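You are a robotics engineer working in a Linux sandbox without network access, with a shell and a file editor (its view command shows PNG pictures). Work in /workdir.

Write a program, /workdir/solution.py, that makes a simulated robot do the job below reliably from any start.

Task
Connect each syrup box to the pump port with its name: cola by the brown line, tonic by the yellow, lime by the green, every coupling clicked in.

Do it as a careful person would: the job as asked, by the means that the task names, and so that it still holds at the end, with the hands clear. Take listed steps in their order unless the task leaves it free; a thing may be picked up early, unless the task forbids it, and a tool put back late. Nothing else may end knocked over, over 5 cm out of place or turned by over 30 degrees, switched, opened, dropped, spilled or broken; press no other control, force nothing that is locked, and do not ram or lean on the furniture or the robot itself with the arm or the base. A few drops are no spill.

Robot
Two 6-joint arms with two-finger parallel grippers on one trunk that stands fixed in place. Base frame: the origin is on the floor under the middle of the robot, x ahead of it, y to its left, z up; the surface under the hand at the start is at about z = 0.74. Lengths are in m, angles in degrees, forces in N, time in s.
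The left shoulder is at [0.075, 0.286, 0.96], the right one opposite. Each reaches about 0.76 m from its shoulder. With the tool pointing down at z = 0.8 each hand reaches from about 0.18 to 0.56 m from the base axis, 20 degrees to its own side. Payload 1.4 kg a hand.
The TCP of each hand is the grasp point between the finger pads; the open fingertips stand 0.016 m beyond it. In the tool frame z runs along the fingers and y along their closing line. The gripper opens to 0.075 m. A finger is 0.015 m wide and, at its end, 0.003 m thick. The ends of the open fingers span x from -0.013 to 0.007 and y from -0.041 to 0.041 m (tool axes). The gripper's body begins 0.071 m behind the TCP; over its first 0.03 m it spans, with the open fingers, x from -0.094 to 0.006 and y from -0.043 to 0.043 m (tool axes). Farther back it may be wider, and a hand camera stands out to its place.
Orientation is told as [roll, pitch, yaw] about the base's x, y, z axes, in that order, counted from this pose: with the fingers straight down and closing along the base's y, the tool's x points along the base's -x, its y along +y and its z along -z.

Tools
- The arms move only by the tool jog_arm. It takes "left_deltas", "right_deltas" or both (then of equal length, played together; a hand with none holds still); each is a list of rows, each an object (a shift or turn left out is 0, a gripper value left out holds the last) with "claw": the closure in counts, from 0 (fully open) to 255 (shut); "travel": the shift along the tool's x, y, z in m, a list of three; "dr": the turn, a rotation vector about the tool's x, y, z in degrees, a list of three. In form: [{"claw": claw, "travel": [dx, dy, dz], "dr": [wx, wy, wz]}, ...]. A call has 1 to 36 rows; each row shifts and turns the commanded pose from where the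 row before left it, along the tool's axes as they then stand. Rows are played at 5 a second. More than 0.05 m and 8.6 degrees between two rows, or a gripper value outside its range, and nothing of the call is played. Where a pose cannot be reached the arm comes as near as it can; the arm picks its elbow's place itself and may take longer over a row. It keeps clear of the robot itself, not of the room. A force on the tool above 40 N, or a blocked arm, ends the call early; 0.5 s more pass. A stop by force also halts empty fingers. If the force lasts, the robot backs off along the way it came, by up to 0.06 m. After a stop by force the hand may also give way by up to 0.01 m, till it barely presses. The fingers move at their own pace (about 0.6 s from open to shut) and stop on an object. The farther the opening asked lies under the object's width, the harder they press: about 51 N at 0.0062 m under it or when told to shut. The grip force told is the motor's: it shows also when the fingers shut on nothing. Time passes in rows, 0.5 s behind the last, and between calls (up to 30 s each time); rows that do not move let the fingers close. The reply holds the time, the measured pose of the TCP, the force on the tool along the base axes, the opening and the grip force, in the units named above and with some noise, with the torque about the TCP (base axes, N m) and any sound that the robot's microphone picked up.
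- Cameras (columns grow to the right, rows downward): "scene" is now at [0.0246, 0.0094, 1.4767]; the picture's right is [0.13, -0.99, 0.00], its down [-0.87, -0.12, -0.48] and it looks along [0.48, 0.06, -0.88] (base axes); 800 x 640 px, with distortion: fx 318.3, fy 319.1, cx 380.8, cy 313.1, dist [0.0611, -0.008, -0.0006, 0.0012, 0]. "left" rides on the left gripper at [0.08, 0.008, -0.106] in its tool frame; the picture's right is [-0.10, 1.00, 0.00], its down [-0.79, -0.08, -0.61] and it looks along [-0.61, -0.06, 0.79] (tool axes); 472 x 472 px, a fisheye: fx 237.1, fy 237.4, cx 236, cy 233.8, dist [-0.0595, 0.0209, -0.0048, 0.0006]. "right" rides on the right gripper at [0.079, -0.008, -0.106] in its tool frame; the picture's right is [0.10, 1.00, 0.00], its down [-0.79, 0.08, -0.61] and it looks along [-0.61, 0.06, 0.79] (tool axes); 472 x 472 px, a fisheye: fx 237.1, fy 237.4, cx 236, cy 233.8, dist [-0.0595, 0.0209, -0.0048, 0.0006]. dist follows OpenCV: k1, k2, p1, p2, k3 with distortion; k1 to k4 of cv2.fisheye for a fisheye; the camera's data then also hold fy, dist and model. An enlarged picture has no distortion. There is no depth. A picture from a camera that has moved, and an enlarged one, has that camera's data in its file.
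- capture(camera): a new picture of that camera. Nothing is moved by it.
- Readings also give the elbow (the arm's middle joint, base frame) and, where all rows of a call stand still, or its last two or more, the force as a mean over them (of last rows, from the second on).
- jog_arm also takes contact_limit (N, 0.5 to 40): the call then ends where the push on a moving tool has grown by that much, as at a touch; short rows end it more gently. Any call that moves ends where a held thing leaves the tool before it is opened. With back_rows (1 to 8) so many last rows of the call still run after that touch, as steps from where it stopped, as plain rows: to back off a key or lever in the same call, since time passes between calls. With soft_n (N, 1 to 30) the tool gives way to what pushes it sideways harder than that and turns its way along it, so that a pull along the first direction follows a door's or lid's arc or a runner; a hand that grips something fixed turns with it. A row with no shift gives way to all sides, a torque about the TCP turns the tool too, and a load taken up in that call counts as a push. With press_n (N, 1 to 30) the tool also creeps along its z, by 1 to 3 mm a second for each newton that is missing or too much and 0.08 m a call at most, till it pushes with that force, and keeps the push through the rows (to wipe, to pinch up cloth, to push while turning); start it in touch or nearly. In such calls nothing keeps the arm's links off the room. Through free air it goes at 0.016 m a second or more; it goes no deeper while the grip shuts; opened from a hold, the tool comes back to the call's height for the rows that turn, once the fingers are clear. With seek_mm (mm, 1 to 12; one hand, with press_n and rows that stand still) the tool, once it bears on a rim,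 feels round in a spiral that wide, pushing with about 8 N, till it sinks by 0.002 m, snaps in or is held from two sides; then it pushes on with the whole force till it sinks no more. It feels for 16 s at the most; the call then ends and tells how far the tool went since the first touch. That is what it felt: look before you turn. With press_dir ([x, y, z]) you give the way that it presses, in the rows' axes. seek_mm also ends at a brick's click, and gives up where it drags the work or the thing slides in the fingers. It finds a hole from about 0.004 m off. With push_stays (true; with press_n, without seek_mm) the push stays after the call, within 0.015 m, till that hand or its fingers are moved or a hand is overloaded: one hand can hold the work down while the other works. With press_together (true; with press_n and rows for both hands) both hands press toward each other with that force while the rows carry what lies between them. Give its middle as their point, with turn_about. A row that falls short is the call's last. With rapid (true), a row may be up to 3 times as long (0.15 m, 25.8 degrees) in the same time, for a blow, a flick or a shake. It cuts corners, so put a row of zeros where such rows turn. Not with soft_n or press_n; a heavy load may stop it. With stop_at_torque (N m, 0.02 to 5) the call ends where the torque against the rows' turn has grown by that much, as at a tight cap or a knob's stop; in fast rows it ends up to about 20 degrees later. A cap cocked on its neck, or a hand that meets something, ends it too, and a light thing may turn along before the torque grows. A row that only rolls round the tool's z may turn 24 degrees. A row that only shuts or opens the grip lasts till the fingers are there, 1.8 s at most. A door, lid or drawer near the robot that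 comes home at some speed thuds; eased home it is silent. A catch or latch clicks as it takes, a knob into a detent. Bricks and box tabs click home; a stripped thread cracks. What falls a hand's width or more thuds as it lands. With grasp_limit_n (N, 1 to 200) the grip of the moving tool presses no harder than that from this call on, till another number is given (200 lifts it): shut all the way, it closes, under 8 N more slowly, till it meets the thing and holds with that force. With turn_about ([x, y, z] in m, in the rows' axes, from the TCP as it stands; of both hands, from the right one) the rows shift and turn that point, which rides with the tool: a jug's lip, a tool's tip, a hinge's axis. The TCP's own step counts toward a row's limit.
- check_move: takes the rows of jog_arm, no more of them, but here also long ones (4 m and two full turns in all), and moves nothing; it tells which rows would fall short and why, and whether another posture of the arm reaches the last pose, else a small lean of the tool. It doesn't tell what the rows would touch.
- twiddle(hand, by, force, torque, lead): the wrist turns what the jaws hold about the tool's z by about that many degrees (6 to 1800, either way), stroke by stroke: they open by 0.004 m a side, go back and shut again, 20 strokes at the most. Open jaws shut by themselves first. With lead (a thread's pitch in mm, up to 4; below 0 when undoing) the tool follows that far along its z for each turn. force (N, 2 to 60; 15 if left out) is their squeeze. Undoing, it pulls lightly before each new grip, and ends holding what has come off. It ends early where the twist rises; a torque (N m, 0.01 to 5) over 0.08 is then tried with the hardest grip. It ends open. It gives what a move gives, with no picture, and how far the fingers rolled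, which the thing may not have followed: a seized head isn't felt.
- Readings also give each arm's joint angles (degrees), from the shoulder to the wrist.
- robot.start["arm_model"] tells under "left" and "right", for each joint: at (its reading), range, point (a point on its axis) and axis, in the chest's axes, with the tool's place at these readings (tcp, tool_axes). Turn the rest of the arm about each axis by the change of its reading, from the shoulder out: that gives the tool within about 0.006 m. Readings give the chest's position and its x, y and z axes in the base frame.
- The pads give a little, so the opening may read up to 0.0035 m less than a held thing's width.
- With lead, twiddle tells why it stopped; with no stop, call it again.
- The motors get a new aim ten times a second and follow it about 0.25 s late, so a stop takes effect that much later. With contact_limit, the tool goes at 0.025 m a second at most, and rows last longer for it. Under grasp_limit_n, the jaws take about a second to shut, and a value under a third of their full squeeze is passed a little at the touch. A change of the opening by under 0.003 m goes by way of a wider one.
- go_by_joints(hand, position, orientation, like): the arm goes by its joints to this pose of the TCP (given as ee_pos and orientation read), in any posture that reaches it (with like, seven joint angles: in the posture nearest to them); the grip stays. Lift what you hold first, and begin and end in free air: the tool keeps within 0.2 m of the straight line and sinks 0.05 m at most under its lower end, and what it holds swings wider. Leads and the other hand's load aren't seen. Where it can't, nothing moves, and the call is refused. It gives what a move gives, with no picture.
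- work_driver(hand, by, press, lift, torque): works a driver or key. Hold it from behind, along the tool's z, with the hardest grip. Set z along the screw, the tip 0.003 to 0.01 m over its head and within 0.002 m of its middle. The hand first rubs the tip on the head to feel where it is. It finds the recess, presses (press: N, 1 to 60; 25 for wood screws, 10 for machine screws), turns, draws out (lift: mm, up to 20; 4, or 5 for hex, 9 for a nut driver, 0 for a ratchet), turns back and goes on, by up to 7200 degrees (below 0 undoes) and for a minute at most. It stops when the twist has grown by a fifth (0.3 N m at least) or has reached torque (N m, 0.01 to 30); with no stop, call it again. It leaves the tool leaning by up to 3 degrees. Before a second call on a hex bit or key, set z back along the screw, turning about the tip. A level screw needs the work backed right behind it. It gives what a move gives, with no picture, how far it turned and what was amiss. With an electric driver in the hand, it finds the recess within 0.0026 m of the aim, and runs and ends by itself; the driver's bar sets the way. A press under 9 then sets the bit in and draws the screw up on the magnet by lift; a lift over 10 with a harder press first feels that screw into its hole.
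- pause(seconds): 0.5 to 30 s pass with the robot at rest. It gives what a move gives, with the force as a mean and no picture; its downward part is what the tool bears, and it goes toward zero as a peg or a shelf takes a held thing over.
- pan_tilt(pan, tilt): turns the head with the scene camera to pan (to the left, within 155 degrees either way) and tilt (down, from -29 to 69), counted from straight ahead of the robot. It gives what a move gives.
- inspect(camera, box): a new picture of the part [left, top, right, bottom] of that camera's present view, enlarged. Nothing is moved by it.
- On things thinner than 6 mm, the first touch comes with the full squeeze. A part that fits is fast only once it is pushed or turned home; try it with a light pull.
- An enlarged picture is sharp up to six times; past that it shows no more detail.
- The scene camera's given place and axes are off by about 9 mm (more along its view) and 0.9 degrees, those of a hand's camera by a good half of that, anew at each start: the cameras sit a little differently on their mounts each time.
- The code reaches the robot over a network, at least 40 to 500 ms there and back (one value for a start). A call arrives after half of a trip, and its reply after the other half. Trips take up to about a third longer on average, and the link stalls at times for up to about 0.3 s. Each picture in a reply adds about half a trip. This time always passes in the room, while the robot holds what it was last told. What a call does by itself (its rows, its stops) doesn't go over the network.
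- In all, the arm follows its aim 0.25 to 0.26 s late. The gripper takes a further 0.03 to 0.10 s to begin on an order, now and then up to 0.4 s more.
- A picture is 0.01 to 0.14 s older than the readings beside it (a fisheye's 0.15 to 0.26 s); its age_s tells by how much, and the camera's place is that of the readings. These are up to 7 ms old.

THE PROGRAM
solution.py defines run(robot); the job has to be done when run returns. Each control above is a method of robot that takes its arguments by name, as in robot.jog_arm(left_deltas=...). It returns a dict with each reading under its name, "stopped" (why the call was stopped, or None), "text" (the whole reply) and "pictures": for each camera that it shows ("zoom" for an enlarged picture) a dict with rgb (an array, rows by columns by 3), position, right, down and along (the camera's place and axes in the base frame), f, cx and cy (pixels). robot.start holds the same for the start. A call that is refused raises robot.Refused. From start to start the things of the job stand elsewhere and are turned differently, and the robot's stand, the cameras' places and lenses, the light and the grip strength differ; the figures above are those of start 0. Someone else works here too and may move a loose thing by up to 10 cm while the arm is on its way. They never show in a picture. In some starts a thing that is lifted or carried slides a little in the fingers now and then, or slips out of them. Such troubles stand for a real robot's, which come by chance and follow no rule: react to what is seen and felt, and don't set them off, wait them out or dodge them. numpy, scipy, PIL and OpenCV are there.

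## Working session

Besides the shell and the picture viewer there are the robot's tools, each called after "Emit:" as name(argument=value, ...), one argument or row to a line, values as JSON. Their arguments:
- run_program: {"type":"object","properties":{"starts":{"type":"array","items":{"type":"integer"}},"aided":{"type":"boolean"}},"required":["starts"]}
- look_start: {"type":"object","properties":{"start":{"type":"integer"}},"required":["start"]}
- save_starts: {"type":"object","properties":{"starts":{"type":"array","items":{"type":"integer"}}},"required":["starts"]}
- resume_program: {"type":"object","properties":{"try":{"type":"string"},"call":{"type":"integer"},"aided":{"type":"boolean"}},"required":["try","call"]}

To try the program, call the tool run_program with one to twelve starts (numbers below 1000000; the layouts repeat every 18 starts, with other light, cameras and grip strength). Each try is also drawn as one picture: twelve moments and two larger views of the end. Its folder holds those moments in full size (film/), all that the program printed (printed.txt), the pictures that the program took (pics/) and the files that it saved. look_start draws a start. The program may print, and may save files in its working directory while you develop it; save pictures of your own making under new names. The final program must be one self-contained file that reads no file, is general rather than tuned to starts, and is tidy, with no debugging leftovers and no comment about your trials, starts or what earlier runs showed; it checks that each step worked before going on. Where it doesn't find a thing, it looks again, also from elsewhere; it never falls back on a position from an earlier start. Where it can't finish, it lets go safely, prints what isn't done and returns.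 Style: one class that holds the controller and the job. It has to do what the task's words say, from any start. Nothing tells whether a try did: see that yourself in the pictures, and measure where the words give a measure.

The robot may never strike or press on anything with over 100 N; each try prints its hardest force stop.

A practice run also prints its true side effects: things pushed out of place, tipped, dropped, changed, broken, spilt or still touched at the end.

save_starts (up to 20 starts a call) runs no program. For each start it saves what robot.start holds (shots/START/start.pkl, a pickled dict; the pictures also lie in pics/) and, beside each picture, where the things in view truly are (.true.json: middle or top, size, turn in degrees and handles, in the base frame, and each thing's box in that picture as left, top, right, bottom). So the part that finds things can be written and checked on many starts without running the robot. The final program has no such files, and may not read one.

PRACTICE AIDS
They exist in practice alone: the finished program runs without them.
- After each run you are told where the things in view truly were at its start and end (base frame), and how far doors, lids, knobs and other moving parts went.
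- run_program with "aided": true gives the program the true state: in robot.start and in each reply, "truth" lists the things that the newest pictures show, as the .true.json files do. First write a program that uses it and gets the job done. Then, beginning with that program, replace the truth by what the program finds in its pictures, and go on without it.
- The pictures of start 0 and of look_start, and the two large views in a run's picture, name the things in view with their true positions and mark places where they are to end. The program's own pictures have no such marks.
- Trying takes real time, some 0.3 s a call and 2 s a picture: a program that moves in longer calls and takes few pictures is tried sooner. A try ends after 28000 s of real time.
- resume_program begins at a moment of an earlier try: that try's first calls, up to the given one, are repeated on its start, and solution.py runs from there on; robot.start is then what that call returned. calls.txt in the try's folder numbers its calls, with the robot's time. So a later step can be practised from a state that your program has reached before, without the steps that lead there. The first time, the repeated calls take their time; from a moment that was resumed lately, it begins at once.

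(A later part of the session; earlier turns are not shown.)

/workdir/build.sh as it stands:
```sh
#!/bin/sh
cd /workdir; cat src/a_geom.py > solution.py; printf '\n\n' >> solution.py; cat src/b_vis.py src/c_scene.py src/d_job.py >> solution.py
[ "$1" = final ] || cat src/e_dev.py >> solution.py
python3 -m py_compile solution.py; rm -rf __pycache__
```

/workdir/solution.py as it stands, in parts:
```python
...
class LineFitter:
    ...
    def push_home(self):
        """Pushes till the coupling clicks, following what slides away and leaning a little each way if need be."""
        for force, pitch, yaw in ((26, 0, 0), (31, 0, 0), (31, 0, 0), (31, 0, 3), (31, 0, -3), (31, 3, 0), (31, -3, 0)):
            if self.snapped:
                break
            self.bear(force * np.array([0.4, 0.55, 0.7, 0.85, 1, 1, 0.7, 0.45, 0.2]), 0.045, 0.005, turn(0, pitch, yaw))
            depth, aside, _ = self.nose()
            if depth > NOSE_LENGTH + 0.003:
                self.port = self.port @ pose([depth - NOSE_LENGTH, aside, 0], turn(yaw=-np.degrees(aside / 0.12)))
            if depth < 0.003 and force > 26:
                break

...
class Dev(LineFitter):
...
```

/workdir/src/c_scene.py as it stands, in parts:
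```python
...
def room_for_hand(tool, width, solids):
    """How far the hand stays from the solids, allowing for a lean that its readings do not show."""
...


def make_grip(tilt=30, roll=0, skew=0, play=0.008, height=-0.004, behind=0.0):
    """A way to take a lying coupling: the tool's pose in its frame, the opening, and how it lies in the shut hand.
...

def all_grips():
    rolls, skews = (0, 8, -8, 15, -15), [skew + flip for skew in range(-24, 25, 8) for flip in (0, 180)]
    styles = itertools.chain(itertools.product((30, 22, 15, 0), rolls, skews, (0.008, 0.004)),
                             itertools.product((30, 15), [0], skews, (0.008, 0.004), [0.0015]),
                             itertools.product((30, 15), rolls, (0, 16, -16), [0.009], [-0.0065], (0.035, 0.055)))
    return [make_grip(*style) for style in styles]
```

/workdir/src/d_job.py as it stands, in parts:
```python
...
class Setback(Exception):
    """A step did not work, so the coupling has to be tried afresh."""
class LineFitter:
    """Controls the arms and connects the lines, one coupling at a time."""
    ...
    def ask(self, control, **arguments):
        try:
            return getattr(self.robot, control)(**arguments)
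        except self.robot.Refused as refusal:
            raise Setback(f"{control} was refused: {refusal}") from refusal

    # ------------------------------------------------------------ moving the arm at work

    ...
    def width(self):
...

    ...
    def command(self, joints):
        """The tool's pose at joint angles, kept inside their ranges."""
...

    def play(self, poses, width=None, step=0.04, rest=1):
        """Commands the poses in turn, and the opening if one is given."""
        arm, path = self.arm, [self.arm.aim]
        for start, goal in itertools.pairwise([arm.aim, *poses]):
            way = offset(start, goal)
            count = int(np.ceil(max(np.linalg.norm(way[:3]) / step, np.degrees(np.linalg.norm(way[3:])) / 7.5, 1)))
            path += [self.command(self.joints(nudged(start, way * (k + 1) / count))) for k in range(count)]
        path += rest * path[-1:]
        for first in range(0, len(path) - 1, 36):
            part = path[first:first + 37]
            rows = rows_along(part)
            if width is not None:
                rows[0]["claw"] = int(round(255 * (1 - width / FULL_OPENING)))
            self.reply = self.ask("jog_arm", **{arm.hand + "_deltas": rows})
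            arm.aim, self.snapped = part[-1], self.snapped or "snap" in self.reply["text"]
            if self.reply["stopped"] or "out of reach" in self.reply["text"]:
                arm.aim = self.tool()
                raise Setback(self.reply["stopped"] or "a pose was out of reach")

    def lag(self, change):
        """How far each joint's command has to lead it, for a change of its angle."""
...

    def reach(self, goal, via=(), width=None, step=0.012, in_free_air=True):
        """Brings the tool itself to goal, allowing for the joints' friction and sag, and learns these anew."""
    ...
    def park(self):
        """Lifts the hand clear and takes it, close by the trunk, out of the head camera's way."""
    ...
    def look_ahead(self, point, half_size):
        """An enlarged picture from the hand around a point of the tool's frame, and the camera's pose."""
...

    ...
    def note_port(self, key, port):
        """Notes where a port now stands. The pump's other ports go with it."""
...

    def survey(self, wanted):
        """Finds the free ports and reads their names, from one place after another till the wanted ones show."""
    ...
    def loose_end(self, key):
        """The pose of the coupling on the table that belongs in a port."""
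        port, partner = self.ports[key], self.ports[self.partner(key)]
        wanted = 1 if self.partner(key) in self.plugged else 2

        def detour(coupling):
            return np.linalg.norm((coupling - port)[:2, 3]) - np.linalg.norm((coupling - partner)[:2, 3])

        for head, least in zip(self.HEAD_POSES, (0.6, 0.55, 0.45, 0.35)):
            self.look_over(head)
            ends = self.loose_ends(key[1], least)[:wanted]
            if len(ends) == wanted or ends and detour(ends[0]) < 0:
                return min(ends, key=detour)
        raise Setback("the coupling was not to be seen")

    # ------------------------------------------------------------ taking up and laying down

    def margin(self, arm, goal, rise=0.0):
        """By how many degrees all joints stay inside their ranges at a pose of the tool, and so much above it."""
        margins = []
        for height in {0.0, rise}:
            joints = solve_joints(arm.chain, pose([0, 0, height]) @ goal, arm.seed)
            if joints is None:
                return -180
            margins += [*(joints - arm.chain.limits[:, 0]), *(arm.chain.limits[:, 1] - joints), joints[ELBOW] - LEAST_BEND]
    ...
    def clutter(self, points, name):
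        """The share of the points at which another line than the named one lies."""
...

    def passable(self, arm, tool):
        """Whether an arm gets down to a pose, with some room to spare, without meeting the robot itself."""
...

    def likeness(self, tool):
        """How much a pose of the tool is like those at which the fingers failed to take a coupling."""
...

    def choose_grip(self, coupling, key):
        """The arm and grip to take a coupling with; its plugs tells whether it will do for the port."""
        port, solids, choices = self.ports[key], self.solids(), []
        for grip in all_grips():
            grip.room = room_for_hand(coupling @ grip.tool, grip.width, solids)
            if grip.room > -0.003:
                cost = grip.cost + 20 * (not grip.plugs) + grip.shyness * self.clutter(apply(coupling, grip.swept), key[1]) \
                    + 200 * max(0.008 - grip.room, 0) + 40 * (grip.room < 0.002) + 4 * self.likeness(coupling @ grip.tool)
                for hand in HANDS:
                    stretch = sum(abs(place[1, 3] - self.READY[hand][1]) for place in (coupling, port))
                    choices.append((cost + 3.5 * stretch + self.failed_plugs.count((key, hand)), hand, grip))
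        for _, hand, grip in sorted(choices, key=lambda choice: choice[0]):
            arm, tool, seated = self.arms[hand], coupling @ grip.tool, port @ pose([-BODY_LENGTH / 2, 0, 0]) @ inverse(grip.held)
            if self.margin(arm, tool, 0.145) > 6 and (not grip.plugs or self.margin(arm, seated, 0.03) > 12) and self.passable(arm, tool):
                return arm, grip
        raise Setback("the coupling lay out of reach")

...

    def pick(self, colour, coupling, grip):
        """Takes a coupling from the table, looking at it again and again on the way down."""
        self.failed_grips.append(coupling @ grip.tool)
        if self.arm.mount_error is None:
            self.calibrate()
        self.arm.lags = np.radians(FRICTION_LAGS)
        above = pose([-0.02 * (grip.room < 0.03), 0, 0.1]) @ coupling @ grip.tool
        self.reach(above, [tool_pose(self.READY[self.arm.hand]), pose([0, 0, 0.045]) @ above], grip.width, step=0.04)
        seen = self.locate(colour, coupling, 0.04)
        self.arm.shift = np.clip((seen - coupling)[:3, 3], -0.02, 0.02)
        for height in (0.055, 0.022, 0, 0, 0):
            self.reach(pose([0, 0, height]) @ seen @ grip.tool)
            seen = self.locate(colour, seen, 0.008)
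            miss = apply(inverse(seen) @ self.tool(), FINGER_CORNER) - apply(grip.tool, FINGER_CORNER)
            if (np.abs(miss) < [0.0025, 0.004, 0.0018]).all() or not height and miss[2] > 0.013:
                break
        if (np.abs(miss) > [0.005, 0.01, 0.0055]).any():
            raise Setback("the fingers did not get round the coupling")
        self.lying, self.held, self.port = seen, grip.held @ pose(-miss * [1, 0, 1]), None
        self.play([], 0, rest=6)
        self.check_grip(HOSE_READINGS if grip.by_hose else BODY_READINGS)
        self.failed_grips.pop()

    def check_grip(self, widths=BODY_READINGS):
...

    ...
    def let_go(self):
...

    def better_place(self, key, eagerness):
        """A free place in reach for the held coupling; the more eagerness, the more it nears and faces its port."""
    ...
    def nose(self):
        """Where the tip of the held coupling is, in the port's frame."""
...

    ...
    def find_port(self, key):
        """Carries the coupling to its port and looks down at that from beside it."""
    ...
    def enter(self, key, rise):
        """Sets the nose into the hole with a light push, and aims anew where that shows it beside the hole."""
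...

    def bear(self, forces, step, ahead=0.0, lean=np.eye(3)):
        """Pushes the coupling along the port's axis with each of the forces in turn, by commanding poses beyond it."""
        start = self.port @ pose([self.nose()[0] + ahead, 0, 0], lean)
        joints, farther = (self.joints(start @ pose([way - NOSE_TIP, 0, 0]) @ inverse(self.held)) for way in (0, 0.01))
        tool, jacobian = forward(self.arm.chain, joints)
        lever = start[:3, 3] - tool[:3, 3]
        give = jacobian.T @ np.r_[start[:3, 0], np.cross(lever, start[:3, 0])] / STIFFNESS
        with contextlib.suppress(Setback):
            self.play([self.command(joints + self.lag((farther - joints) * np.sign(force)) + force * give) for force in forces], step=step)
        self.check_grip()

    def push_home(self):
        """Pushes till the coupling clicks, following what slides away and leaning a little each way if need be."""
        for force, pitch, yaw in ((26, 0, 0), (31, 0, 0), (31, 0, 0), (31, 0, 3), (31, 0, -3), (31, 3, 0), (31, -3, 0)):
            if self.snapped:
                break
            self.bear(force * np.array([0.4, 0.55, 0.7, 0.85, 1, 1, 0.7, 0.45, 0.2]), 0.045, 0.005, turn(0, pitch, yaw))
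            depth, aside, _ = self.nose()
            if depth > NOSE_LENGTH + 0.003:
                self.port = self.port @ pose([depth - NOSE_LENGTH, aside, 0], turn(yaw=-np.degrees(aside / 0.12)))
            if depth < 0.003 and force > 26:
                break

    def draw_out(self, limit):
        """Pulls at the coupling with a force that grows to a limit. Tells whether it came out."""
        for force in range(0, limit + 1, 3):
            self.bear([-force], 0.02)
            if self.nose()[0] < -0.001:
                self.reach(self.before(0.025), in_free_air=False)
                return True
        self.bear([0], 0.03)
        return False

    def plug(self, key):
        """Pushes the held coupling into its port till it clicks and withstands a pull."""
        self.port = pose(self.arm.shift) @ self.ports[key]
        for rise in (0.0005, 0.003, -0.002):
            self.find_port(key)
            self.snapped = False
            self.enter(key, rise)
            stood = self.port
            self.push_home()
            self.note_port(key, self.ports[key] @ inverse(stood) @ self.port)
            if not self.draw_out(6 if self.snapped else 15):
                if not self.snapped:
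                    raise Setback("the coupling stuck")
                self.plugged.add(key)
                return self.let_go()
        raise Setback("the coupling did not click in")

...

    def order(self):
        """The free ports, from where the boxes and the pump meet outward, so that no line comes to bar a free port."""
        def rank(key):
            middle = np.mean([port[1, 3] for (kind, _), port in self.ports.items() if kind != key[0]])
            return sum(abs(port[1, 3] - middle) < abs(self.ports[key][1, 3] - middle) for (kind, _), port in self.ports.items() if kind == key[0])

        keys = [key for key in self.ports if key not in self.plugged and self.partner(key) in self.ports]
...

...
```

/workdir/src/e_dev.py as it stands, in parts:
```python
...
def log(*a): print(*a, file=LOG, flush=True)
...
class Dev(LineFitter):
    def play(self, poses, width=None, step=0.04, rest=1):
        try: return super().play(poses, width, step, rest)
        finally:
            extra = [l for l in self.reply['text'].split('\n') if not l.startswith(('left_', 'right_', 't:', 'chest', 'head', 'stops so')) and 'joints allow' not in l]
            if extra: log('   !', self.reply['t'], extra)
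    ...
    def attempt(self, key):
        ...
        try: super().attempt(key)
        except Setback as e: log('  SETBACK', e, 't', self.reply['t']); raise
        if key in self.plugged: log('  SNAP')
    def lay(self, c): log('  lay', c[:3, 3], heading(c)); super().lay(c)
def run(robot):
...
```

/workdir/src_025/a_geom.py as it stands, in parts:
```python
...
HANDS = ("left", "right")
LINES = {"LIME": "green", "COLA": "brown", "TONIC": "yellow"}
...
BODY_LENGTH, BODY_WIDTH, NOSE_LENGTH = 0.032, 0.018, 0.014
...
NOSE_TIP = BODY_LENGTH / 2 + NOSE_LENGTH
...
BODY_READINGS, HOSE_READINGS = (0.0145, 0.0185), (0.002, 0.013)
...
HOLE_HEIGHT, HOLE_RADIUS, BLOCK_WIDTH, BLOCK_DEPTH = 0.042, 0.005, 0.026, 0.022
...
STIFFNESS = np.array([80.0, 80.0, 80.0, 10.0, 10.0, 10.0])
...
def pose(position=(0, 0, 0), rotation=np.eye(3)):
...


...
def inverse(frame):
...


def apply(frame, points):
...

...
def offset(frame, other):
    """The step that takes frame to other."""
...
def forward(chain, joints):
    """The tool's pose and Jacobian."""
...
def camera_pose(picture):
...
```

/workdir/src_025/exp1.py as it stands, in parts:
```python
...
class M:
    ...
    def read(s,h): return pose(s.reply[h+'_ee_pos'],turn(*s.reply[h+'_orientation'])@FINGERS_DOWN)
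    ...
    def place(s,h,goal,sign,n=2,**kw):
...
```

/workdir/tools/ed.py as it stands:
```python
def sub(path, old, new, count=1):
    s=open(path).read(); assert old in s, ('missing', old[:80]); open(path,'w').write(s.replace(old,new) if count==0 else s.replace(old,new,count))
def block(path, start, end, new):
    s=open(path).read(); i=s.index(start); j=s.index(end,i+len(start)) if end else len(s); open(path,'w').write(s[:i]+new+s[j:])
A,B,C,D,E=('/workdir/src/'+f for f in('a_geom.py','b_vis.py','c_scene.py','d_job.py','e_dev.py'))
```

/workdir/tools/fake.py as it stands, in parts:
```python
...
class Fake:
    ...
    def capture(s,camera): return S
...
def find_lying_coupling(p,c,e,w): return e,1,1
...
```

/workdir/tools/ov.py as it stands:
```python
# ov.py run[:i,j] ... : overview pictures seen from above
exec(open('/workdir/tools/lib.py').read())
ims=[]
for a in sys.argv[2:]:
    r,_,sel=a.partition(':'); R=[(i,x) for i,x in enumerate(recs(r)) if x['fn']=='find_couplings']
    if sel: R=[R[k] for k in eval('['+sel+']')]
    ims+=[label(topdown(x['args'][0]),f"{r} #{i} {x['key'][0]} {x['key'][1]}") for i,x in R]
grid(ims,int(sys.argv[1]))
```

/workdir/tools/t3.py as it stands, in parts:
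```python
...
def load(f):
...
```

```bash
cd /workdir && rm -rf src_026 && cp -r src src_026 && ./build.sh final && cp solution.py solution_026.py && python3 tools/summ.py '026_*'; grep "find_ports\|==\|SETB\|!\|bear\|station" runs/026_start232/log.txt | cut -c1-180 | grep -v "'bC'"
```

```text
026_start216 | pC@3 R ok | pL@41 R ok | bL@78 L ok | bT@121 L ok | pT@158 R ok | bC@195 L ok
026_start217 | pC@3 L ok | pL@43 R ok | bL@81 L(lay) | bL@99 L ok | bT@136 L ok | pT@180 R ok | bC@222 L ok
026_start218 | pC@3 R ok | pL@41 R ok | bL@78 L ok | bT@118 L ok | pT@155 R ok | bC@192 L ok
026_start219 | pC@3 R ok | pL@41 R ok | bL@81 L ok | bT@121 L ok | pT@163 R ok | bC@203 L ok
026_start221 | pC@3 R ok | pL@41 R ok | bL@86 L ok | bT@133 L ok | pT@170 R ok | bC@207 L ok
026_start223 | pC@3 R ok | pL@41 R ok | bL@78 L ok | bT@116 L ok | pT@153 R ok | bC@190 L ok
026_start225 | pC@3 L ok | pL@43 R ok | bL@88 L(lay) | bL@104 L ok | bT@141 L ok | pT@182 R ok | bC@224 L ok
026_start227 | pC@3 R ok | pL@41 R ok | bL@83 L(lay) | bL@100 L ok | bT@139 L ok | pT@176 R ok | bC@213 L ok
026_start230 | pC@3 R ok | pL@61 R ok | bL@115 L ok | bT@161 L ok | pT@198 R ok | bC@255 L LOC | bC@265 L ok
026_start232 | pC@3 L ok | pL@43 L ok | bL@84 L ok | bT@121 L ok | pT@160 L REACH | pT@195 R(lay) | pT@222 R PORT | pT@258 R ok | bC@303 L ok
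026_start233 | pC@3 R ok | pL@49 R ok | bL@91 L(lay) | bL@108 L ok | bT@145 L ok | pT@182 R ok | bC@227 L ok
026_start237 | pC@3 R ok | pL@51 R ok | bL@90 L ok | bT@132 L ok | pT@169 R ok | bC@211 L ok
  #1 find_ports [('pC', 0.83, [0.539, 0.111]), ('pL', 0.84, [0.534, 0.029]), ('pT', 0.85, [0.528, -0.053])] 1.0s
== ('pump', 'COLA') t 4.5
  #3 find_ports [('pC', 0.83, [0.539, 0.111]), ('pL', 0.84, [0.534, 0.029]), ('pT', 0.85, [0.528, -0.053])] 1.0s
  #11 find_station (array([ 0.2, -1.7,  7.2,  1.3, -2.1,  2.9]), array([0.68, 0.93], dtype=float32)) 1.0s
    bear 8 tip [10.   2.7  1.7] [-0.2 -0.8  0.5] F [-6.  1. -2.]
   ! 56.7 ['heard: snap']
    bear 26 tip [29.8  7.1  1.2] [-0.1 -2.5  0.6] F [-4.  2. -3.]
    bear 0 tip [13.1  1.1 -0.3] [-0.3 -0.9  0.8] F [-0.  0. -3.]
    bear -3 tip [11.8 -2.6  0.2] [-0.3 -0.7  0.4] F [ 4.  0. -2.]
    bear -6 tip [ 9.3 -3.  -1.4] [-0.4 -0.2  0.2] F [ 7. -0. -2.]
    bear 0 tip [12.9  0.2  0.2] [-0.3 -0.9  0.6] F [ 2. -1. -2.]
== ('pump', 'LIME') t 69.1
  #19 find_ports [('pL', 0.83, [0.546, 0.037]), ('pT', 0.86, [0.535, -0.045])] 1.0s
  #27 find_station (array([ 0.6, -0.7,  6.5,  0.9, -2.7,  3.4]), array([0.61, 0.81], dtype=float32)) 1.1s
    bear 8 tip [10.  5.  2.] [ 0.4 -0.9  0.6] F [-6.  3. -2.]
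   ! 117.1 ['heard: snap']
    bear 26 tip [15.8  4.4  0.4] [1.  0.  0.1] F [-8.  3. -1.]
    bear 0 tip [13.7  1.   0.4] [ 0.9  0.3 -0.2] F [-1.  2. -0.]
    bear -3 tip [12.3 -0.7  0.7] [ 0.4 -0.   0. ] F [ 3. -2.  1.]
    bear -6 tip [10.2 -1.4 -0.3] [ 0.5  0.2 -0.2] F [ 7. -3.  0.]
    bear 0 tip [13.1 -0.3  0.6] [ 0.5 -0.4  0.1] F [ 1. -1.  0.]
== ('box', 'LIME') t 129.5
  #35 find_ports [('pT', 0.86, [0.535, -0.045])] 0.6s
  #41 find_station (array([-2. , -7.8,  7.6,  1.2, -2. ,  2. ]), array([0.63, 0.88], dtype=float32)) 0.9s
    bear 8 tip [7.7 1.4 2.5] [ 0.3 -0.7  0.2] F [-6. -0. -2.]
   ! 168.6 ['heard: snap', 'stopped in row 8 (left hand): the arm was blocked; the commanded pose is now the measured one']
    bear 26 tip [14.6  1.1  2.2] [ 0.1 -0.4  0.3] F [-2. -1.  2.]
    bear 0 tip [12.7  0.   0.6] [ 0.2 -0.   0.2] F [-3.  0.  0.]
    bear -3 tip [11.5 -3.   0.9] [ 0.   0.1 -0.1] F [2. 0. 2.]
    bear -6 tip [10.  -3.6 -0.2] [-0.1  0.2 -0.2] F [ 5. -1.  3.]
    bear 0 tip [12.5 -0.3  0.9] [ 0.1 -0.2  0.1] F [-1. -1. -1.]
== ('box', 'TONIC') t 180.7
  #49 find_ports [('pT', 0.86, [0.535, -0.045])] 0.6s
  #56 find_station (array([ -4.4, -11.5,   4.3,   2.1,  -1.5,   1.8]), array([0.59, 0.76], dtype=float32)) 1.1s
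    bear 8 tip [ 8.8 -0.8  2.5] [-0.  -0.9 -0.2] F [-5. -1. -2.]
   ! 224.8 ['heard: snap', 'stopped in row 8 (left hand): the arm was blocked; the commanded pose is now the measured one']
    bear 26 tip [16.3 -0.9  2.7] [-0.5 -1.1  0.4] F [-2. -2.  2.]
    bear 0 tip [14.  -0.7  1. ] [-0.5 -0.6  0.3] F [-3. -0. -1.]
    bear -3 tip [13.4 -1.3  1. ] [-0.5 -0.4  0.3] F [ 3. -1. -1.]
    bear -6 tip [11.5 -1.4 -0.2] [-0.5  0.   0.2] F [ 6. -1. -0.]
    bear 0 tip [14.1 -0.4  1. ] [-0.5 -0.6  0.2] F [ 2. -0. -2.]
== ('pump', 'TONIC') t 235.0
  #64 find_ports [('pT', 0.86, [0.535, -0.045])] 0.7s
  #70 find_station (array([-2.7, -3. , 11.6,  0.2, -3.2,  3. ]), array([0.53, 0.72], dtype=float32)) 1.1s
    bear 8 tip [10.2  2.9  1.8] [ 0.2 -0.7  0.5] F [-5. -0. -2.]
   ! 277.5 ['heard: snap']
    bear 26 tip [ 39.8 -14.1   3.1] [-4.4 -5.   1.8] F [-2. -3. -2.]
    bear 0 tip [13.9 -1.6  3.1] [-4.4 -5.  -4.9] F [-2. -3. -2.]
  SETBACK a pose was out of reach t 277.5
    bear 0 tip [13.9 -1.6  3.1] [-4.4 -5.  -4.9] F [-2. -3. -2.]
== ('pump', 'TONIC') t 285.3
  #78 find_ports [] 0.5s
  #79 find_ports [] 0.6s
  #80 find_ports [] 0.5s
  #82 find_ports [] 0.4s
  #84 find_ports [] 0.4s
== ('pump', 'TONIC') t 335.8
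  #95 find_ports [] 0.6s
  #96 find_ports [] 0.6s
  #97 find_ports [] 0.6s
  #99 find_ports [] 0.5s
  #101 find_ports [] 0.5s
  #109 find_station (array([0., 0., 0., 0., 0., 0.]), array([0., 0.])) 0.1s
  #110 find_station (array([0., 0., 0., 0., 0., 0.]), array([0., 0.])) 0.1s
   ! 379.2 ['heard: pop']
  #111 find_station (array([0., 0., 0., 0., 0., 0.]), array([0., 0.])) 0.1s
  #112 find_station (array([0., 0., 0., 0., 0., 0.]), array([0., 0.])) 0.1s
  SETBACK the port was not where it had been seen t 381.0
== ('pump', 'TONIC') t 390.7
  #114 find_ports [('pT', 0.85, [0.471, -0.043])] 1.0s
  #120 find_station (array([ -3.4,   3.4,  12.3,   2. ,  -4.3, -10.3]), array([0.57, 0.78], dtype=float32)) 1.2s
    bear 8 tip [ 5.  -3.8 -0.1] [-0.9  0.2  0. ] F [-8. -1.  1.]
   ! 439.7 ['heard: snap']
    bear 26 tip [ 45.4 -17.4   2.2] [-1.8 -5.4 -2.6] F [ 2. -4. -7.]
    bear 0 tip [16.7 -4.2  0.2] [-1.3 -0.7 -1.9] F [-0.  1.  2.]
    bear -3 tip [14.7 -1.  -0.1] [-1.1 -0.5 -1.4] F [ 4.  0. -1.]
    bear -6 tip [12.5 -0.4 -0.8] [-0.8 -0.5 -1.2] F [6. 1. 0.]
    bear 0 tip [16.3 -3.7  0.4] [-0.7 -1.  -1.5] F [1. 1. 1.]
== ('box', 'COLA') t 451.6
  #132 find_ports [] 0.6s
  #138 find_station (array([-4.2, -8.6,  1.9,  3.1, -0.8,  2.1]), array([0.56, 0.71], dtype=float32)) 1.1s
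    bear 8 tip [ 8.7 -3.3  2.4] [-0.5 -0.8 -0.4] F [-6.  0. -2.]
   ! 491.6 ['heard: snap', 'stopped in row 8 (left hand): the arm was blocked; the commanded pose is now the measured one']
    bear 26 tip [16.6 -4.   2.6] [-0.8 -0.6  0.3] F [-2. -0.  3.]
    bear 0 tip [14.1 -2.8  0.8] [-0.8 -0.1  0.5] F [-2.  0. -1.]
    bear -3 tip [13.2 -0.4  1. ] [-0.7 -0.2  0.5] F [ 4. -0.  2.]
    bear -6 tip [11.5 -0.2 -0.3] [-0.6  0.2  0.2] F [ 6. -0.  0.]
    bear 0 tip [13.7 -2.2  1. ] [-0.6 -0.3 -0.1] F [ 0. -0. -0.]
  #145 find_ports [] 0.5s
  #146 find_ports [] 0.5s
```

```bash
cd /workdir && python3 tools/ov.py 3 026_start232
```

```text
(no output)
```

View /workdir/v/a.png

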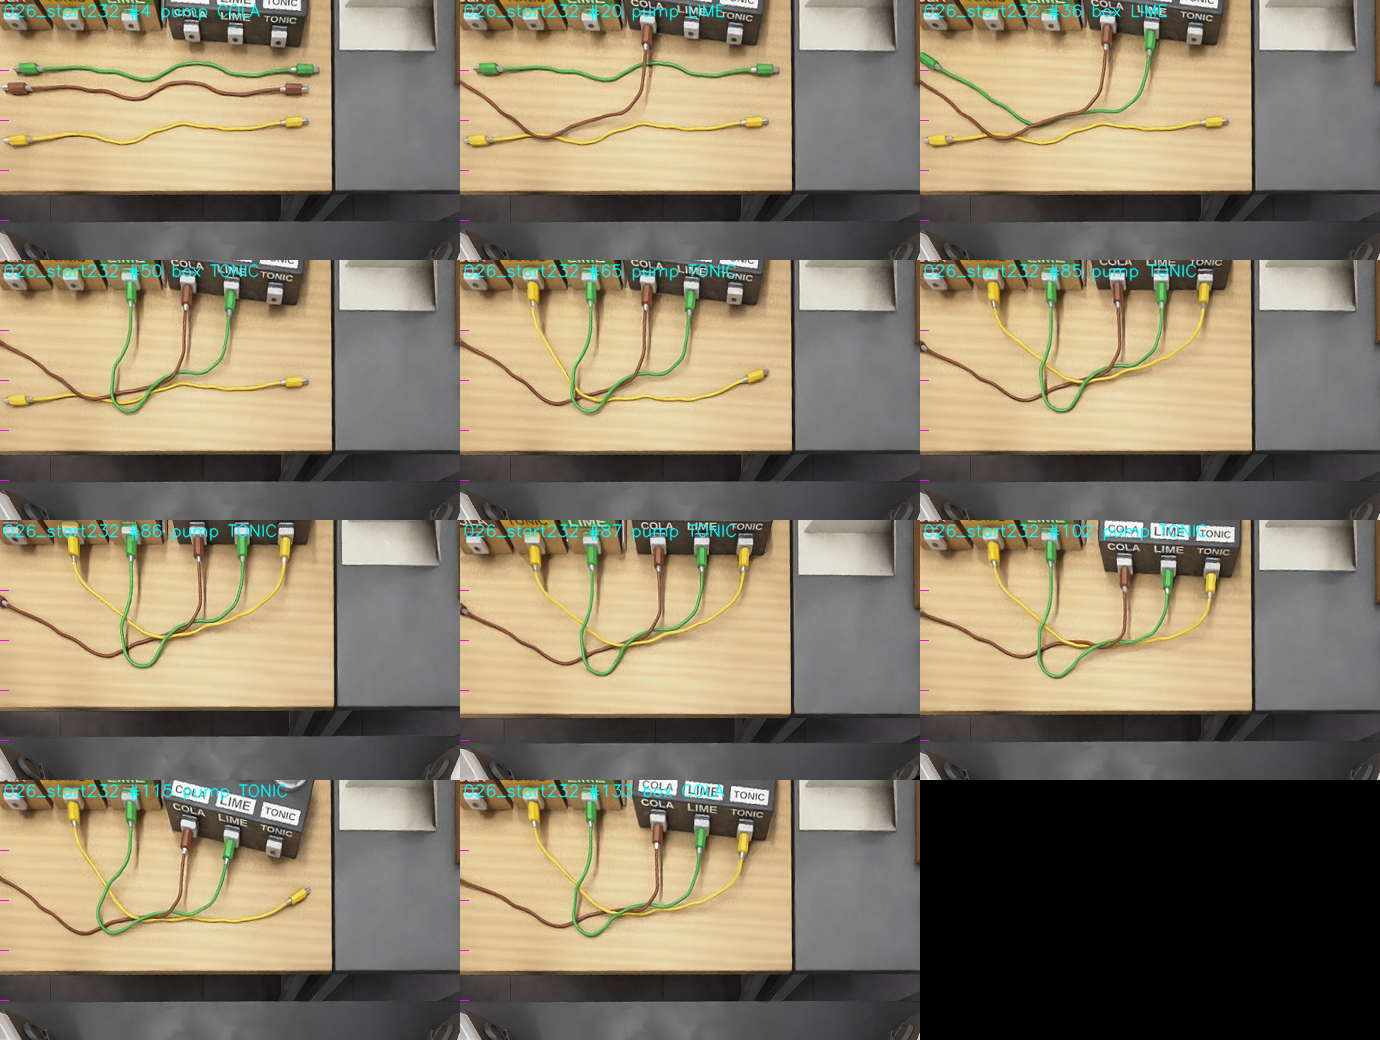

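```bash
cd /workdir && sed -n 255,275p runs/026_start230/log.txt | cut -c1-190; sed -n 160,170p runs/026_start232/log.txt | cut -c1-190; python3 tools/ov.py 2 026_start230:-2,-1; cp v/a.png v/b.png
```

```text
== ('box', 'COLA') t 301.7
  #106 find_ports [('bC', 0.92, [0.534, 0.254])] 0.8s
  #107 find_ports [] 0.5s
  #108 find_couplings [(0.87, [0.466, 0.299], 53), (0.31, [0.367, 0.037], -59), (0.28, [0.439, 0.265], -131)] 0.3s
  grip choice left rpy [  0. -30.   0.] w 0.034 at [-9.  0. -4.] True room 24 clutter 0.00 margin 61 2.2s
    reach err [-1.8 -2.3 -2.5] miss [-0.  -0.2 -0.1  0.   0.9  0.8] lag [ 0.  -0.1 -0.1  0.   0.1  0.1] t 310.4
  #109 find_lying_coupling (0.04, array([ 12.1, -15.4,   6.6,  -4.5,  -3.3,   0.1]), array([0.63, 0.89], dtype=float32)) 2.3s
    reach err [-3.   3.  -2.1] miss [ 0.4 -0.  -0.4 -0.1 -0.   0.1] lag [ 0.2 -0.1 -0.1 -0.1  0.1  0.1] t 314.7
  #110 find_lying_coupling (0.008, array([  9.6,   9.5, -10. ,  -1.3,  -9.9,   0.7]), array([0.31, 0.51])) 0.6s
  SETBACK the coupling was not where it had been seen t 314.7
== ('box', 'COLA') t 320.3
  #111 find_ports [('bC', 0.92, [0.534, 0.254])] 0.7s
  #112 find_ports [] 0.5s
  #113 find_couplings [(0.88, [0.466, 0.299], 53), (0.3, [0.367, 0.037], -59), (0.29, [0.439, 0.265], -131)] 0.2s
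  grip choice left rpy [  0. -30. -16.] w 0.040 at [-8.7  2.5 -4. ] True room 24 clutter 0.00 margin 57 2.0s
    reach err [-2.9 -2.2 -2.2] miss [-0.2 -0.  -0.3 -0.2  0.5  0.5] lag [ 0.  -0.  -0.2 -0.1  0.   0. ] t 328.2
  #114 find_lying_coupling (0.04, array([ 12.7, -16.5,  10.9,  -4.3,  -3.7,   0.5]), array([0.57, 0.87], dtype=float32)) 2.0s
    reach err [0.5 0.4 1. ] miss [ 0.1 -0.   0.5 -0.6  0.1 -0.1] lag [ 0.  -0.1  0.1 -0.4  0.1  0. ] t 332.0
  #115 find_lying_coupling (0.008, array([-1.6,  9.1, -2. , -1.2, -0.1, -0.6]), array([0.53, 0.88])) 0.6s
    reach err [3.6 2.1 2.9] miss [0.4 0.2 0.1 0.6 0.2 0.4] lag [ 0.2  0.1  0.1 -0.1  0.2  0.2] t 334.3
  #116 find_lying_coupling (0.008, array([-2.3,  2.6,  3.1,  0.2,  0.2, -0.2]), array([0.37, 0.89])) 0.7s
== ('pump', 'TONIC') t 235.0
  #63 find_ports [('bC', 0.87, [0.562, 0.445])] 1.0s
  #64 find_ports [('pT', 0.86, [0.535, -0.045])] 0.7s
  #65 find_couplings [(1.0, [0.406, -0.089], -72), (0.32, [0.373, 0.259], -138), (0.31, [0.361, 0.233], -120)] 0.4s
  grip choice left rpy [  0. -30.   0.] w 0.034 at [-9.  0. -4.] True room 57 clutter 0.00 margin 54 2.0s
    reach err [ 1.9  3.7 -0.8] miss [ 0.2 -0.  -0.  -0.3 -0.8 -0.4] lag [ 0.   0.  -0.  -0.2 -0.   0. ] t 245.2
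  #66 find_lying_coupling (0.04, array([ 29. , -19.4,   1.1,   2.8,  -2.5,   3.7]), array([0.58, 0.86], dtype=float32)) 2.3s
    reach err [ 1.1 -1.   2.8] miss [ 0.   0.1  0.4 -0.3  0.1  0. ] lag [ 0.   0.1  0.2 -0.3  0.   0. ] t 249.5
  #67 find_lying_coupling (0.008, array([-2.6, -3.9,  4.3,  0.7,  0. ,  0.4]), array([0.56, 0.86])) 0.6s
    reach err [0.9 0.6 1.5] miss [ 0.1  0.2 -0.1 -0.  -0.3 -0.2] lag [ 0.1  0.2  0.2 -0.3 -0.1 -0.1] t 251.9
  #68 find_lying_coupling (0.008, array([-0.5, -1.8,  1.3,  0.5,  0.1,  0.1]), array([0.58, 0.89])) 0.6s
```

```bash
cd /workdir && cat tools/fake.py | head -70; cat tools/rs.py; cat > /tmp/t.py <<'E'
exec(open('/workdir/tools/lib.py').read())
st=pickle.load(open('/workdir/shots/16/start.pkl','rb'))
class R: start=st
m=LineFitter(R)
g=make_grip()
for x in (.493,.543):
  for y in (.11,.08,.04,0,-.04,-.08,-.12):
    print(x,y,[[round(m.margin(m.arms[h],pose([x+e,y,.782])@pose([-BODY_LENGTH/2,0,0])@inverse(g.held),0.03)) for e in (0,.02,.04)] for h in HANDS])
E
python3 /tmp/t.py
```

```text
# a dry run against a robot that replays recorded results, to catch slips in the code
exec(open('/workdir/tools/lib.py').read())
S=pickle.load(open('/workdir/shots/0/start.pkl','rb')); R=recs('012_start0')
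class Fake:
    Refused=RuntimeError
    def __init__(s): s.start=S; s.r=dict(S); s.T={h:pose(S[h+'_ee_pos'],turn(*S[h+'_orientation'])@FINGERS_DOWN) for h in HANDS}; s.n=0
    def out(s,text=''):
        for h in HANDS: s.r[h+'_ee_pos']=s.T[h][:3,3]; s.r[h+'_orientation']=Rotation.from_matrix(s.T[h][:3,:3]@FINGERS_DOWN).as_euler('xyz',degrees=True)
        s.r.update(text=text,stopped=None,t=s.r['t']+1); return dict(s.r)
    def jog_arm(s,**k):
        (h,rows),=k.items(); h=h.split('_')[0]; assert 1<=len(rows)<=36; s.n+=len(rows)
        for r in rows:
            assert np.linalg.norm(r['travel'])<=.05 and np.linalg.norm(r['dr'])<=8.6,r
            s.T[h]=nudged(s.T[h],np.r_[r['travel'],np.radians(r['dr'])])
            if 'claw' in r: s.r[h+'_width']=max(.0165,.075*(1-r['claw']/255))
        return s.out('heard: snap' if max(sys._getframe(4).f_locals.get('forces',[0]))>20 else '')
    def go_by_joints(s,hand,position,orientation,like): s.T[hand]=tool_pose(position); return s.out()
    def check_move(s,**k): return {'text':''}
    def pan_tilt(s,**k): return s.out()
    def capture(s,camera): return S
    def inspect(s,camera,box):
        if camera=='scene':
            y=sys._getframe(2).f_locals['y_range'][0]; return {'pictures':{'zoom':R[0 if y==-.05 else 1 if y==-.36 else 2]['args'][0]}}
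        c=s.T[camera]@inverse(pose(S[camera+'_ee_pos'],turn(*S[camera+'_orientation'])@FINGERS_DOWN))@camera_pose(S['pictures'][camera])
        return {'pictures':{'zoom':{**R[5]['args'][0],'position':c[:3,3],'right':c[:3,0],'down':c[:3,1],'along':c[:3,2]}}}
def find_fingers(p,e,w): return e,1,1
def find_lying_coupling(p,c,e,w): return e,1,1
find_held_coupling=find_lying_coupling
def find_hole(p,e,c,k): return e,1,1
def find_station(p,k,pl,fr,e,c): return e,1,1
_fc=find_couplings
def find_couplings(p,i):
    r=_fc(p,i)[:2]; m=CUR[0]; r.sort(key=lambda e:abs(e[1][1,3]-m.ports[m.key][1,3])); return r
import os; os.chdir('/tmp'); exec(open('/workdir/src/e_dev.py').read())
Dev.nose=lambda s,f=Dev.nose:f(s) if sys._getframe(1).f_code.co_name in('line_up','enter') else np.array([.014,0,0]); Dev.check_work=lambda s:None
f=Fake(); t0=time.time(); run(f); print('rows',f.n,'%.1fs'%(time.time()-t0))
# rs.py RUN LOGLINE MOST : solution.py that resumes RUN at the attempt beginning in that log line
exec(open('/workdir/tools/lib.py').read())
import re,os
r,line,most=sys.argv[1],int(sys.argv[2]),int(sys.argv[3]); d='/workdir/runs/'+r
L=open(d+'/log.txt').read().split('\n'); t=float(L[line-1].split()[-1]); plugged=set()
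for l in L[:line-1]:
    if l.startswith('=='): key=eval(l[3:l.index(')')+1])
    if 'SNAP' in l: plugged.add(key)
ports={}; errs={}
for x in pickle.load(open(d+'/rec.pkl','rb')):
    if x['t']>t: break
    if x['fn']=='find_ports': ports.update({(k,n):p for f,k,n,p in x['out'] if f>.7})
    if x['fn']=='find_fingers': errs[x['hand']]=inverse(x['args'][1])@x['out'][0]
for kind in BODIES:
    ks=[k for k in ports if k[0]==kind]; ports.update(zip(ks,lined_up([ports[k] for k in ks])))
S=pickle.load(open(f"/workdir/shots/{int(r.split('start')[1])%18}/start.pkl",'rb'))
pickle.dump((S,ports,plugged,errs),open('/workdir/v/resume.pkl','wb'))
calls=[l.split() for l in open(d+'/calls.txt')]; print('resume at call',max(int(c[0]) for c in calls if c[0].isdigit() and float(c[1])<=t+.05),plugged)
os.system('/workdir/build.sh'); open('/workdir/solution.py','a').write(f'''
def resumed(robot):
    S, ports, plugged, errs = pickle.load(open('/workdir/v/resume.pkl', 'rb')); now = robot.start
    m = Dev(SimpleNamespace(start={{**S, 'chest position': now['chest position'], 'chest axes': now['chest axes']}}))
    m.robot, m.reply, m.ports, m.plugged, m.most = robot, now, ports, plugged, {most}
    for h, m.arm in m.arms.items():
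        m.arm.mount_error = errs.get(h); m.arm.aim = m.tool()
    sv = m.survey; m.survey = lambda wanted: sv([k for k in wanted if k not in m.plugged])
    return m
''')
0.493 0.11 [[69, 66, 60], [-1, -180, -180]]
0.493 0.08 [[66, 61, 55], [20, 10, -7]]
0.493 0.04 [[58, 53, 46], [37, 29, 21]]
0.493 0 [[49, 43, 36], [49, 42, 35]]
0.493 -0.04 [[37, 30, 21], [58, 52, 46]]
0.493 -0.08 [[21, 11, -6], [66, 60, 54]]
0.493 -0.12 [[-180, -180, -180], [68, 67, 61]]
0.543 0.11 [[57, 50, 43], [-180, -180, -180]]
0.543 0.08 [[51, 45, 37], [-180, -180, -180]]
0.543 0.04 [[43, 35, 27], [16, 2, -180]]
0.543 0 [[32, 23, 11], [32, 23, 11]]
0.543 -0.04 [[16, 2, -180], [43, 35, 26]]
0.543 -0.08 [[-180, -180, -180], [51, 44, 37]]
0.543 -0.12 [[-180, -180, -180], [58, 51, 44]]
```

```bash
cd /workdir && cat > /tmp/e.py <<'E'
exec(open('/workdir/tools/ed.py').read())
sub(D,'''        try:
            return getattr(self.robot, control)(**arguments)
        except self.robot.Refused as refusal:
            raise Setback(f"{control} was refused: {refusal}") from refusal
''','''        try:
            reply = getattr(self.robot, control)(**arguments)
        except self.robot.Refused as refusal:
            raise Setback(f"{control} was refused: {refusal}") from refusal
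        self.snapped = self.snapped or "snap" in reply["text"]
        return reply
''')
sub(D,'''            arm.aim, self.snapped = part[-1], self.snapped or "snap" in self.reply["text"]
''','''            arm.aim = part[-1]
''')
sub(D,'''        raise Setback("the coupling was not to be seen")

''','''        raise Setback("the coupling was not to be seen")

    def in_port(self, coupling, key):
        """The pose of what seems to be a coupling on the table if it really hangs in a port, else None."""
        port, eye = self.ports[key], camera_pose(self.overview)[:3, 3]
        sight = coupling[:3, 3] - eye
        raised = pose(eye + sight * (port[2, 3] - eye[2]) / sight[2], coupling[:3, :3])
        ahead, aside, *_, yaw = offset(port, raised)
        return raised if -0.05 < ahead < 0.015 and abs(aside) < 0.025 and abs(yaw) < np.radians(35) else None

''')
block(D,'    def choose_grip(','    def pick(','''    def effort(self, arm, coupling, key):
        """How ill an arm is suited to bring a coupling to a port."""
        stretch = sum(abs(place[1, 3] - self.READY[arm.hand][1]) for place in (coupling, self.ports[key]))
        strain = np.clip(32 - self.margin(arm, seated(self.ports[key], make_grip())), 0, 32)
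        return 3.5 * stretch + strain / 4 + self.failed_plugs.count((key, arm.hand))

    def choose_grip(self, coupling, key):
        """The arm and grip to take a coupling with; its plugs tells whether it will do for the port."""
        efforts, solids, choices = [(self.effort(arm, coupling, key), arm) for arm in self.arms.values()], self.solids(), []
        for grip in all_grips():
            grip.room = room_for_hand(coupling @ grip.tool, grip.width, solids)
            if grip.room > -0.003:
                cost = grip.cost + 20 * (not grip.plugs) + grip.shyness * self.clutter(apply(coupling, grip.swept), key[1])
                cost += 200 * max(0.008 - grip.room, 0) + 40 * (grip.room < 0.002) + 4 * self.likeness(coupling @ grip.tool)
                choices += [(cost + effort, arm, grip) for effort, arm in efforts]
        for _, arm, grip in sorted(choices, key=lambda choice: choice[0]):
            tool, home = coupling @ grip.tool, seated(self.ports[key], grip)
            if self.margin(arm, tool, 0.145) > 6 and (not grip.plugs or self.margin(arm, home, 0.03) > 12) and self.passable(arm, tool):
                return arm, grip
        raise Setback("the coupling lay out of reach")

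    def locate(self, colour, coupling, windows):
        """Sees from the hand where exactly a coupling lies, searching the next of the windows while that is unsure."""
        fits = []
        for window in windows:
            picture, camera = self.look_ahead(apply(inverse(self.tool()), coupling[:3, 3]), 50 + 600 * window)
            seen, score, found = find_lying_coupling(picture, colour, inverse(camera) @ coupling, window)
            fits.append((found * (score > 0.3), camera @ seen))
            if fits[-1][0] > 0.65:
                break
        found, seen = max(fits, key=lambda fit: fit[0])
        if found < 0.35:
            raise Setback("the coupling was not where it had been seen")
        return seen

''')
sub(D,'self.locate(colour, coupling, 0.04)','self.locate(colour, coupling, [0.04])')
sub(D,'self.locate(colour, seen, 0.008)','self.locate(colour, seen, [0.008, 0.022] if height else [0.008])')
block(D,'    def bear(','    def push_home','''    def bear(self, forces, step, ahead=0.0, lean=np.eye(3)):
        """Pushes the coupling along the port's axis with each of the forces in turn, by commanding poses beyond it."""
        start = self.port @ pose([self.nose()[0] + ahead, 0, 0], lean)
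        try:
            joints = self.joints(start @ pose([-NOSE_TIP, 0, 0]) @ inverse(self.held))
        except Setback:
            joints = self.joints(self.tool())
        tool, jacobian = forward(self.arm.chain, joints)
        axis, lever = start[:3, 0], start[:3, 3] - tool[:3, 3]
        onward = np.linalg.pinv(jacobian) @ np.r_[0.01 * axis, 0, 0, 0]
        give = jacobian.T @ np.r_[axis, np.cross(lever, axis)] / STIFFNESS
        with contextlib.suppress(Setback):
            self.play([self.command(joints + self.lag(onward * np.sign(force)) + force * give) for force in forces], step=step)
        self.check_grip()

''')
sub(D,'''            if self.nose()[0] < -0.001:
                self.reach(''','''            if self.nose()[0] < -0.001:
                self.snapped = False
                self.reach(''')
block(D,'    def plug(','    def order(','''    def make_fast(self, key):
        """Pushes the coupling home and tries it with a pull. Tells whether it holds; if not, it is out again."""
        stood = self.port
        self.push_home()
        self.note_port(key, self.ports[key] @ inverse(stood) @ self.port)
        if self.draw_out(6 if self.snapped else 15):
            return False
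        if not self.snapped:
            raise Setback("the coupling stuck")
        return True

    def plug(self, key):
        """Brings the held coupling into its port till it clicks and withstands a pull."""
        self.failed_plugs.append((key, self.arm.hand))
        self.port = pose(self.arm.shift) @ self.ports[key]
        for rise in (0.0005, 0.003, -0.002):
            self.find_port(key)
            self.enter(key, rise)
            if self.make_fast(key):
                return
        raise Setback("the coupling did not click in")

    # ------------------------------------------------------------ the whole job

    def attempt(self, key):
        """Takes a coupling up and plugs it in, or lays it where it can be taken better."""
        free, coupling = self.survey([key]), self.loose_end(key)
        hanging = None if key in free else self.in_port(coupling, key)
        coupling = coupling if hanging is None else hanging
        self.arm, grip = self.choose_grip(coupling, key)
        self.pick(LINES[key[1]], coupling, grip)
        if hanging is not None:
            self.port = pose(apply(self.lying, [NOSE_TIP - NOSE_LENGTH / 2, 0, 0]), self.ports[key][:3, :3])
            self.lying = self.port @ pose([-0.1, 0, BODY_WIDTH / 2 - HOLE_HEIGHT])
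            if self.make_fast(key):
                return
        if grip.plugs:
            self.plug(key)
        else:
            self.lay(self.better_place(key, 0 if grip.by_hose else 1))

    def clear_away(self):
        """Lets go of a coupling that has clicked in, puts down any other, and parks the hand."""
        if self.held is not None:
            raised = self.width() > HOSE_READINGS[0] and (self.tool() @ self.held)[2, 3] > self.lying[2, 3] + 0.015
            inside = self.port is not None and (np.abs(self.nose() - [0.02, 0, 0]) < [0.025, 0.015, 0.015]).all()
            with contextlib.suppress(Setback):
                if raised and not self.snapped and (not inside or self.draw_out(15)):
                    self.lay(self.lying)
        if self.held is not None:
            self.let_go()
        self.park()

    def connect(self, key, tries):
        for _ in range(tries):
            self.snapped = False
            try:
                self.attempt(key)
            except Setback as setback:
                print(f"{key[1]} {key[0]}: {setback}")
            self.clear_away()
            if self.snapped:
                return self.plugged.add(key)

''')
sub(C,'def all_grips():','''def seated(port, grip):
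    """The tool's pose when the coupling that it holds is home in a port."""
    return port @ pose([-BODY_LENGTH / 2, 0, 0]) @ inverse(grip.held)


def all_grips():''')
sub(E,"if key in self.plugged: log('  SNAP')","finally:\n            if self.snapped: log('  SNAP')")
sub(E,"    def lay(self, c)",'''    def make_fast(self, key):
        if key in getattr(self, 'faults', []):
            self.faults.remove(key); log('  INJECT'); self.let_go(); raise Setback('injected')
        return super().make_fast(key)
    def lay(self, c)''')
E
python3 /tmp/e.py && ./build.sh && timeout 500 python3 tools/fake.py 2>&1 | tail -8
```

```text
           ~~~~~~~~^^^^^^^^^^^^^^^^^^^^^^^^^^^^^^^^^^^^^^^^^^^^^^^^^^^^^^^^^^^^^^^^^^^^^^^^^^^^^^^^^^^^^^^^^^^^^
  File "/workdir/src/d_job.py", line 43, in ask
    self.snapped = self.snapped or "snap" in reply["text"]
                                             ~~~~~^^^^^^^^
KeyError: 'text'

attempts 0 plugged 0 t 3.0
rows 15 0.1s
```

```bash
cd /workdir && cat > /tmp/e.py <<'E'
exec(open('/workdir/tools/ed.py').read())
sub(D,'if depth > NOSE_LENGTH + 0.003:','if depth > NOSE_LENGTH + 0.003 or self.snapped and depth < NOSE_LENGTH - 0.003:')
F='/workdir/tools/fake.py'
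sub(F,"return {'pictures':{'zoom':R[0","return {'text':'','pictures':{'zoom':R[0")
sub(F,"return {'pictures':{'zoom':{**","return {'text':'','pictures':{'zoom':{**")
sub(F,"def capture(s,camera): return S","def capture(s,camera): return {**S,'text':''}")
E
python3 /tmp/e.py && ./build.sh && timeout 500 python3 tools/fake.py 2>&1 | tail -8; cat >> solution.py <<'E'
Dev.faults = [('pump', 'COLA'), ('box', 'LIME'), ('pump', 'TONIC'), ('box', 'COLA')]
_init = Dev.__init__
def _i(self, robot):
    _init(self, robot); self.faults = list(Dev.faults)
Dev.__init__ = _i
E
```

```text
All three lines are connected and every coupling has clicked in.
attempts 6 plugged 6 t 137.0
rows 788 29.9s
```

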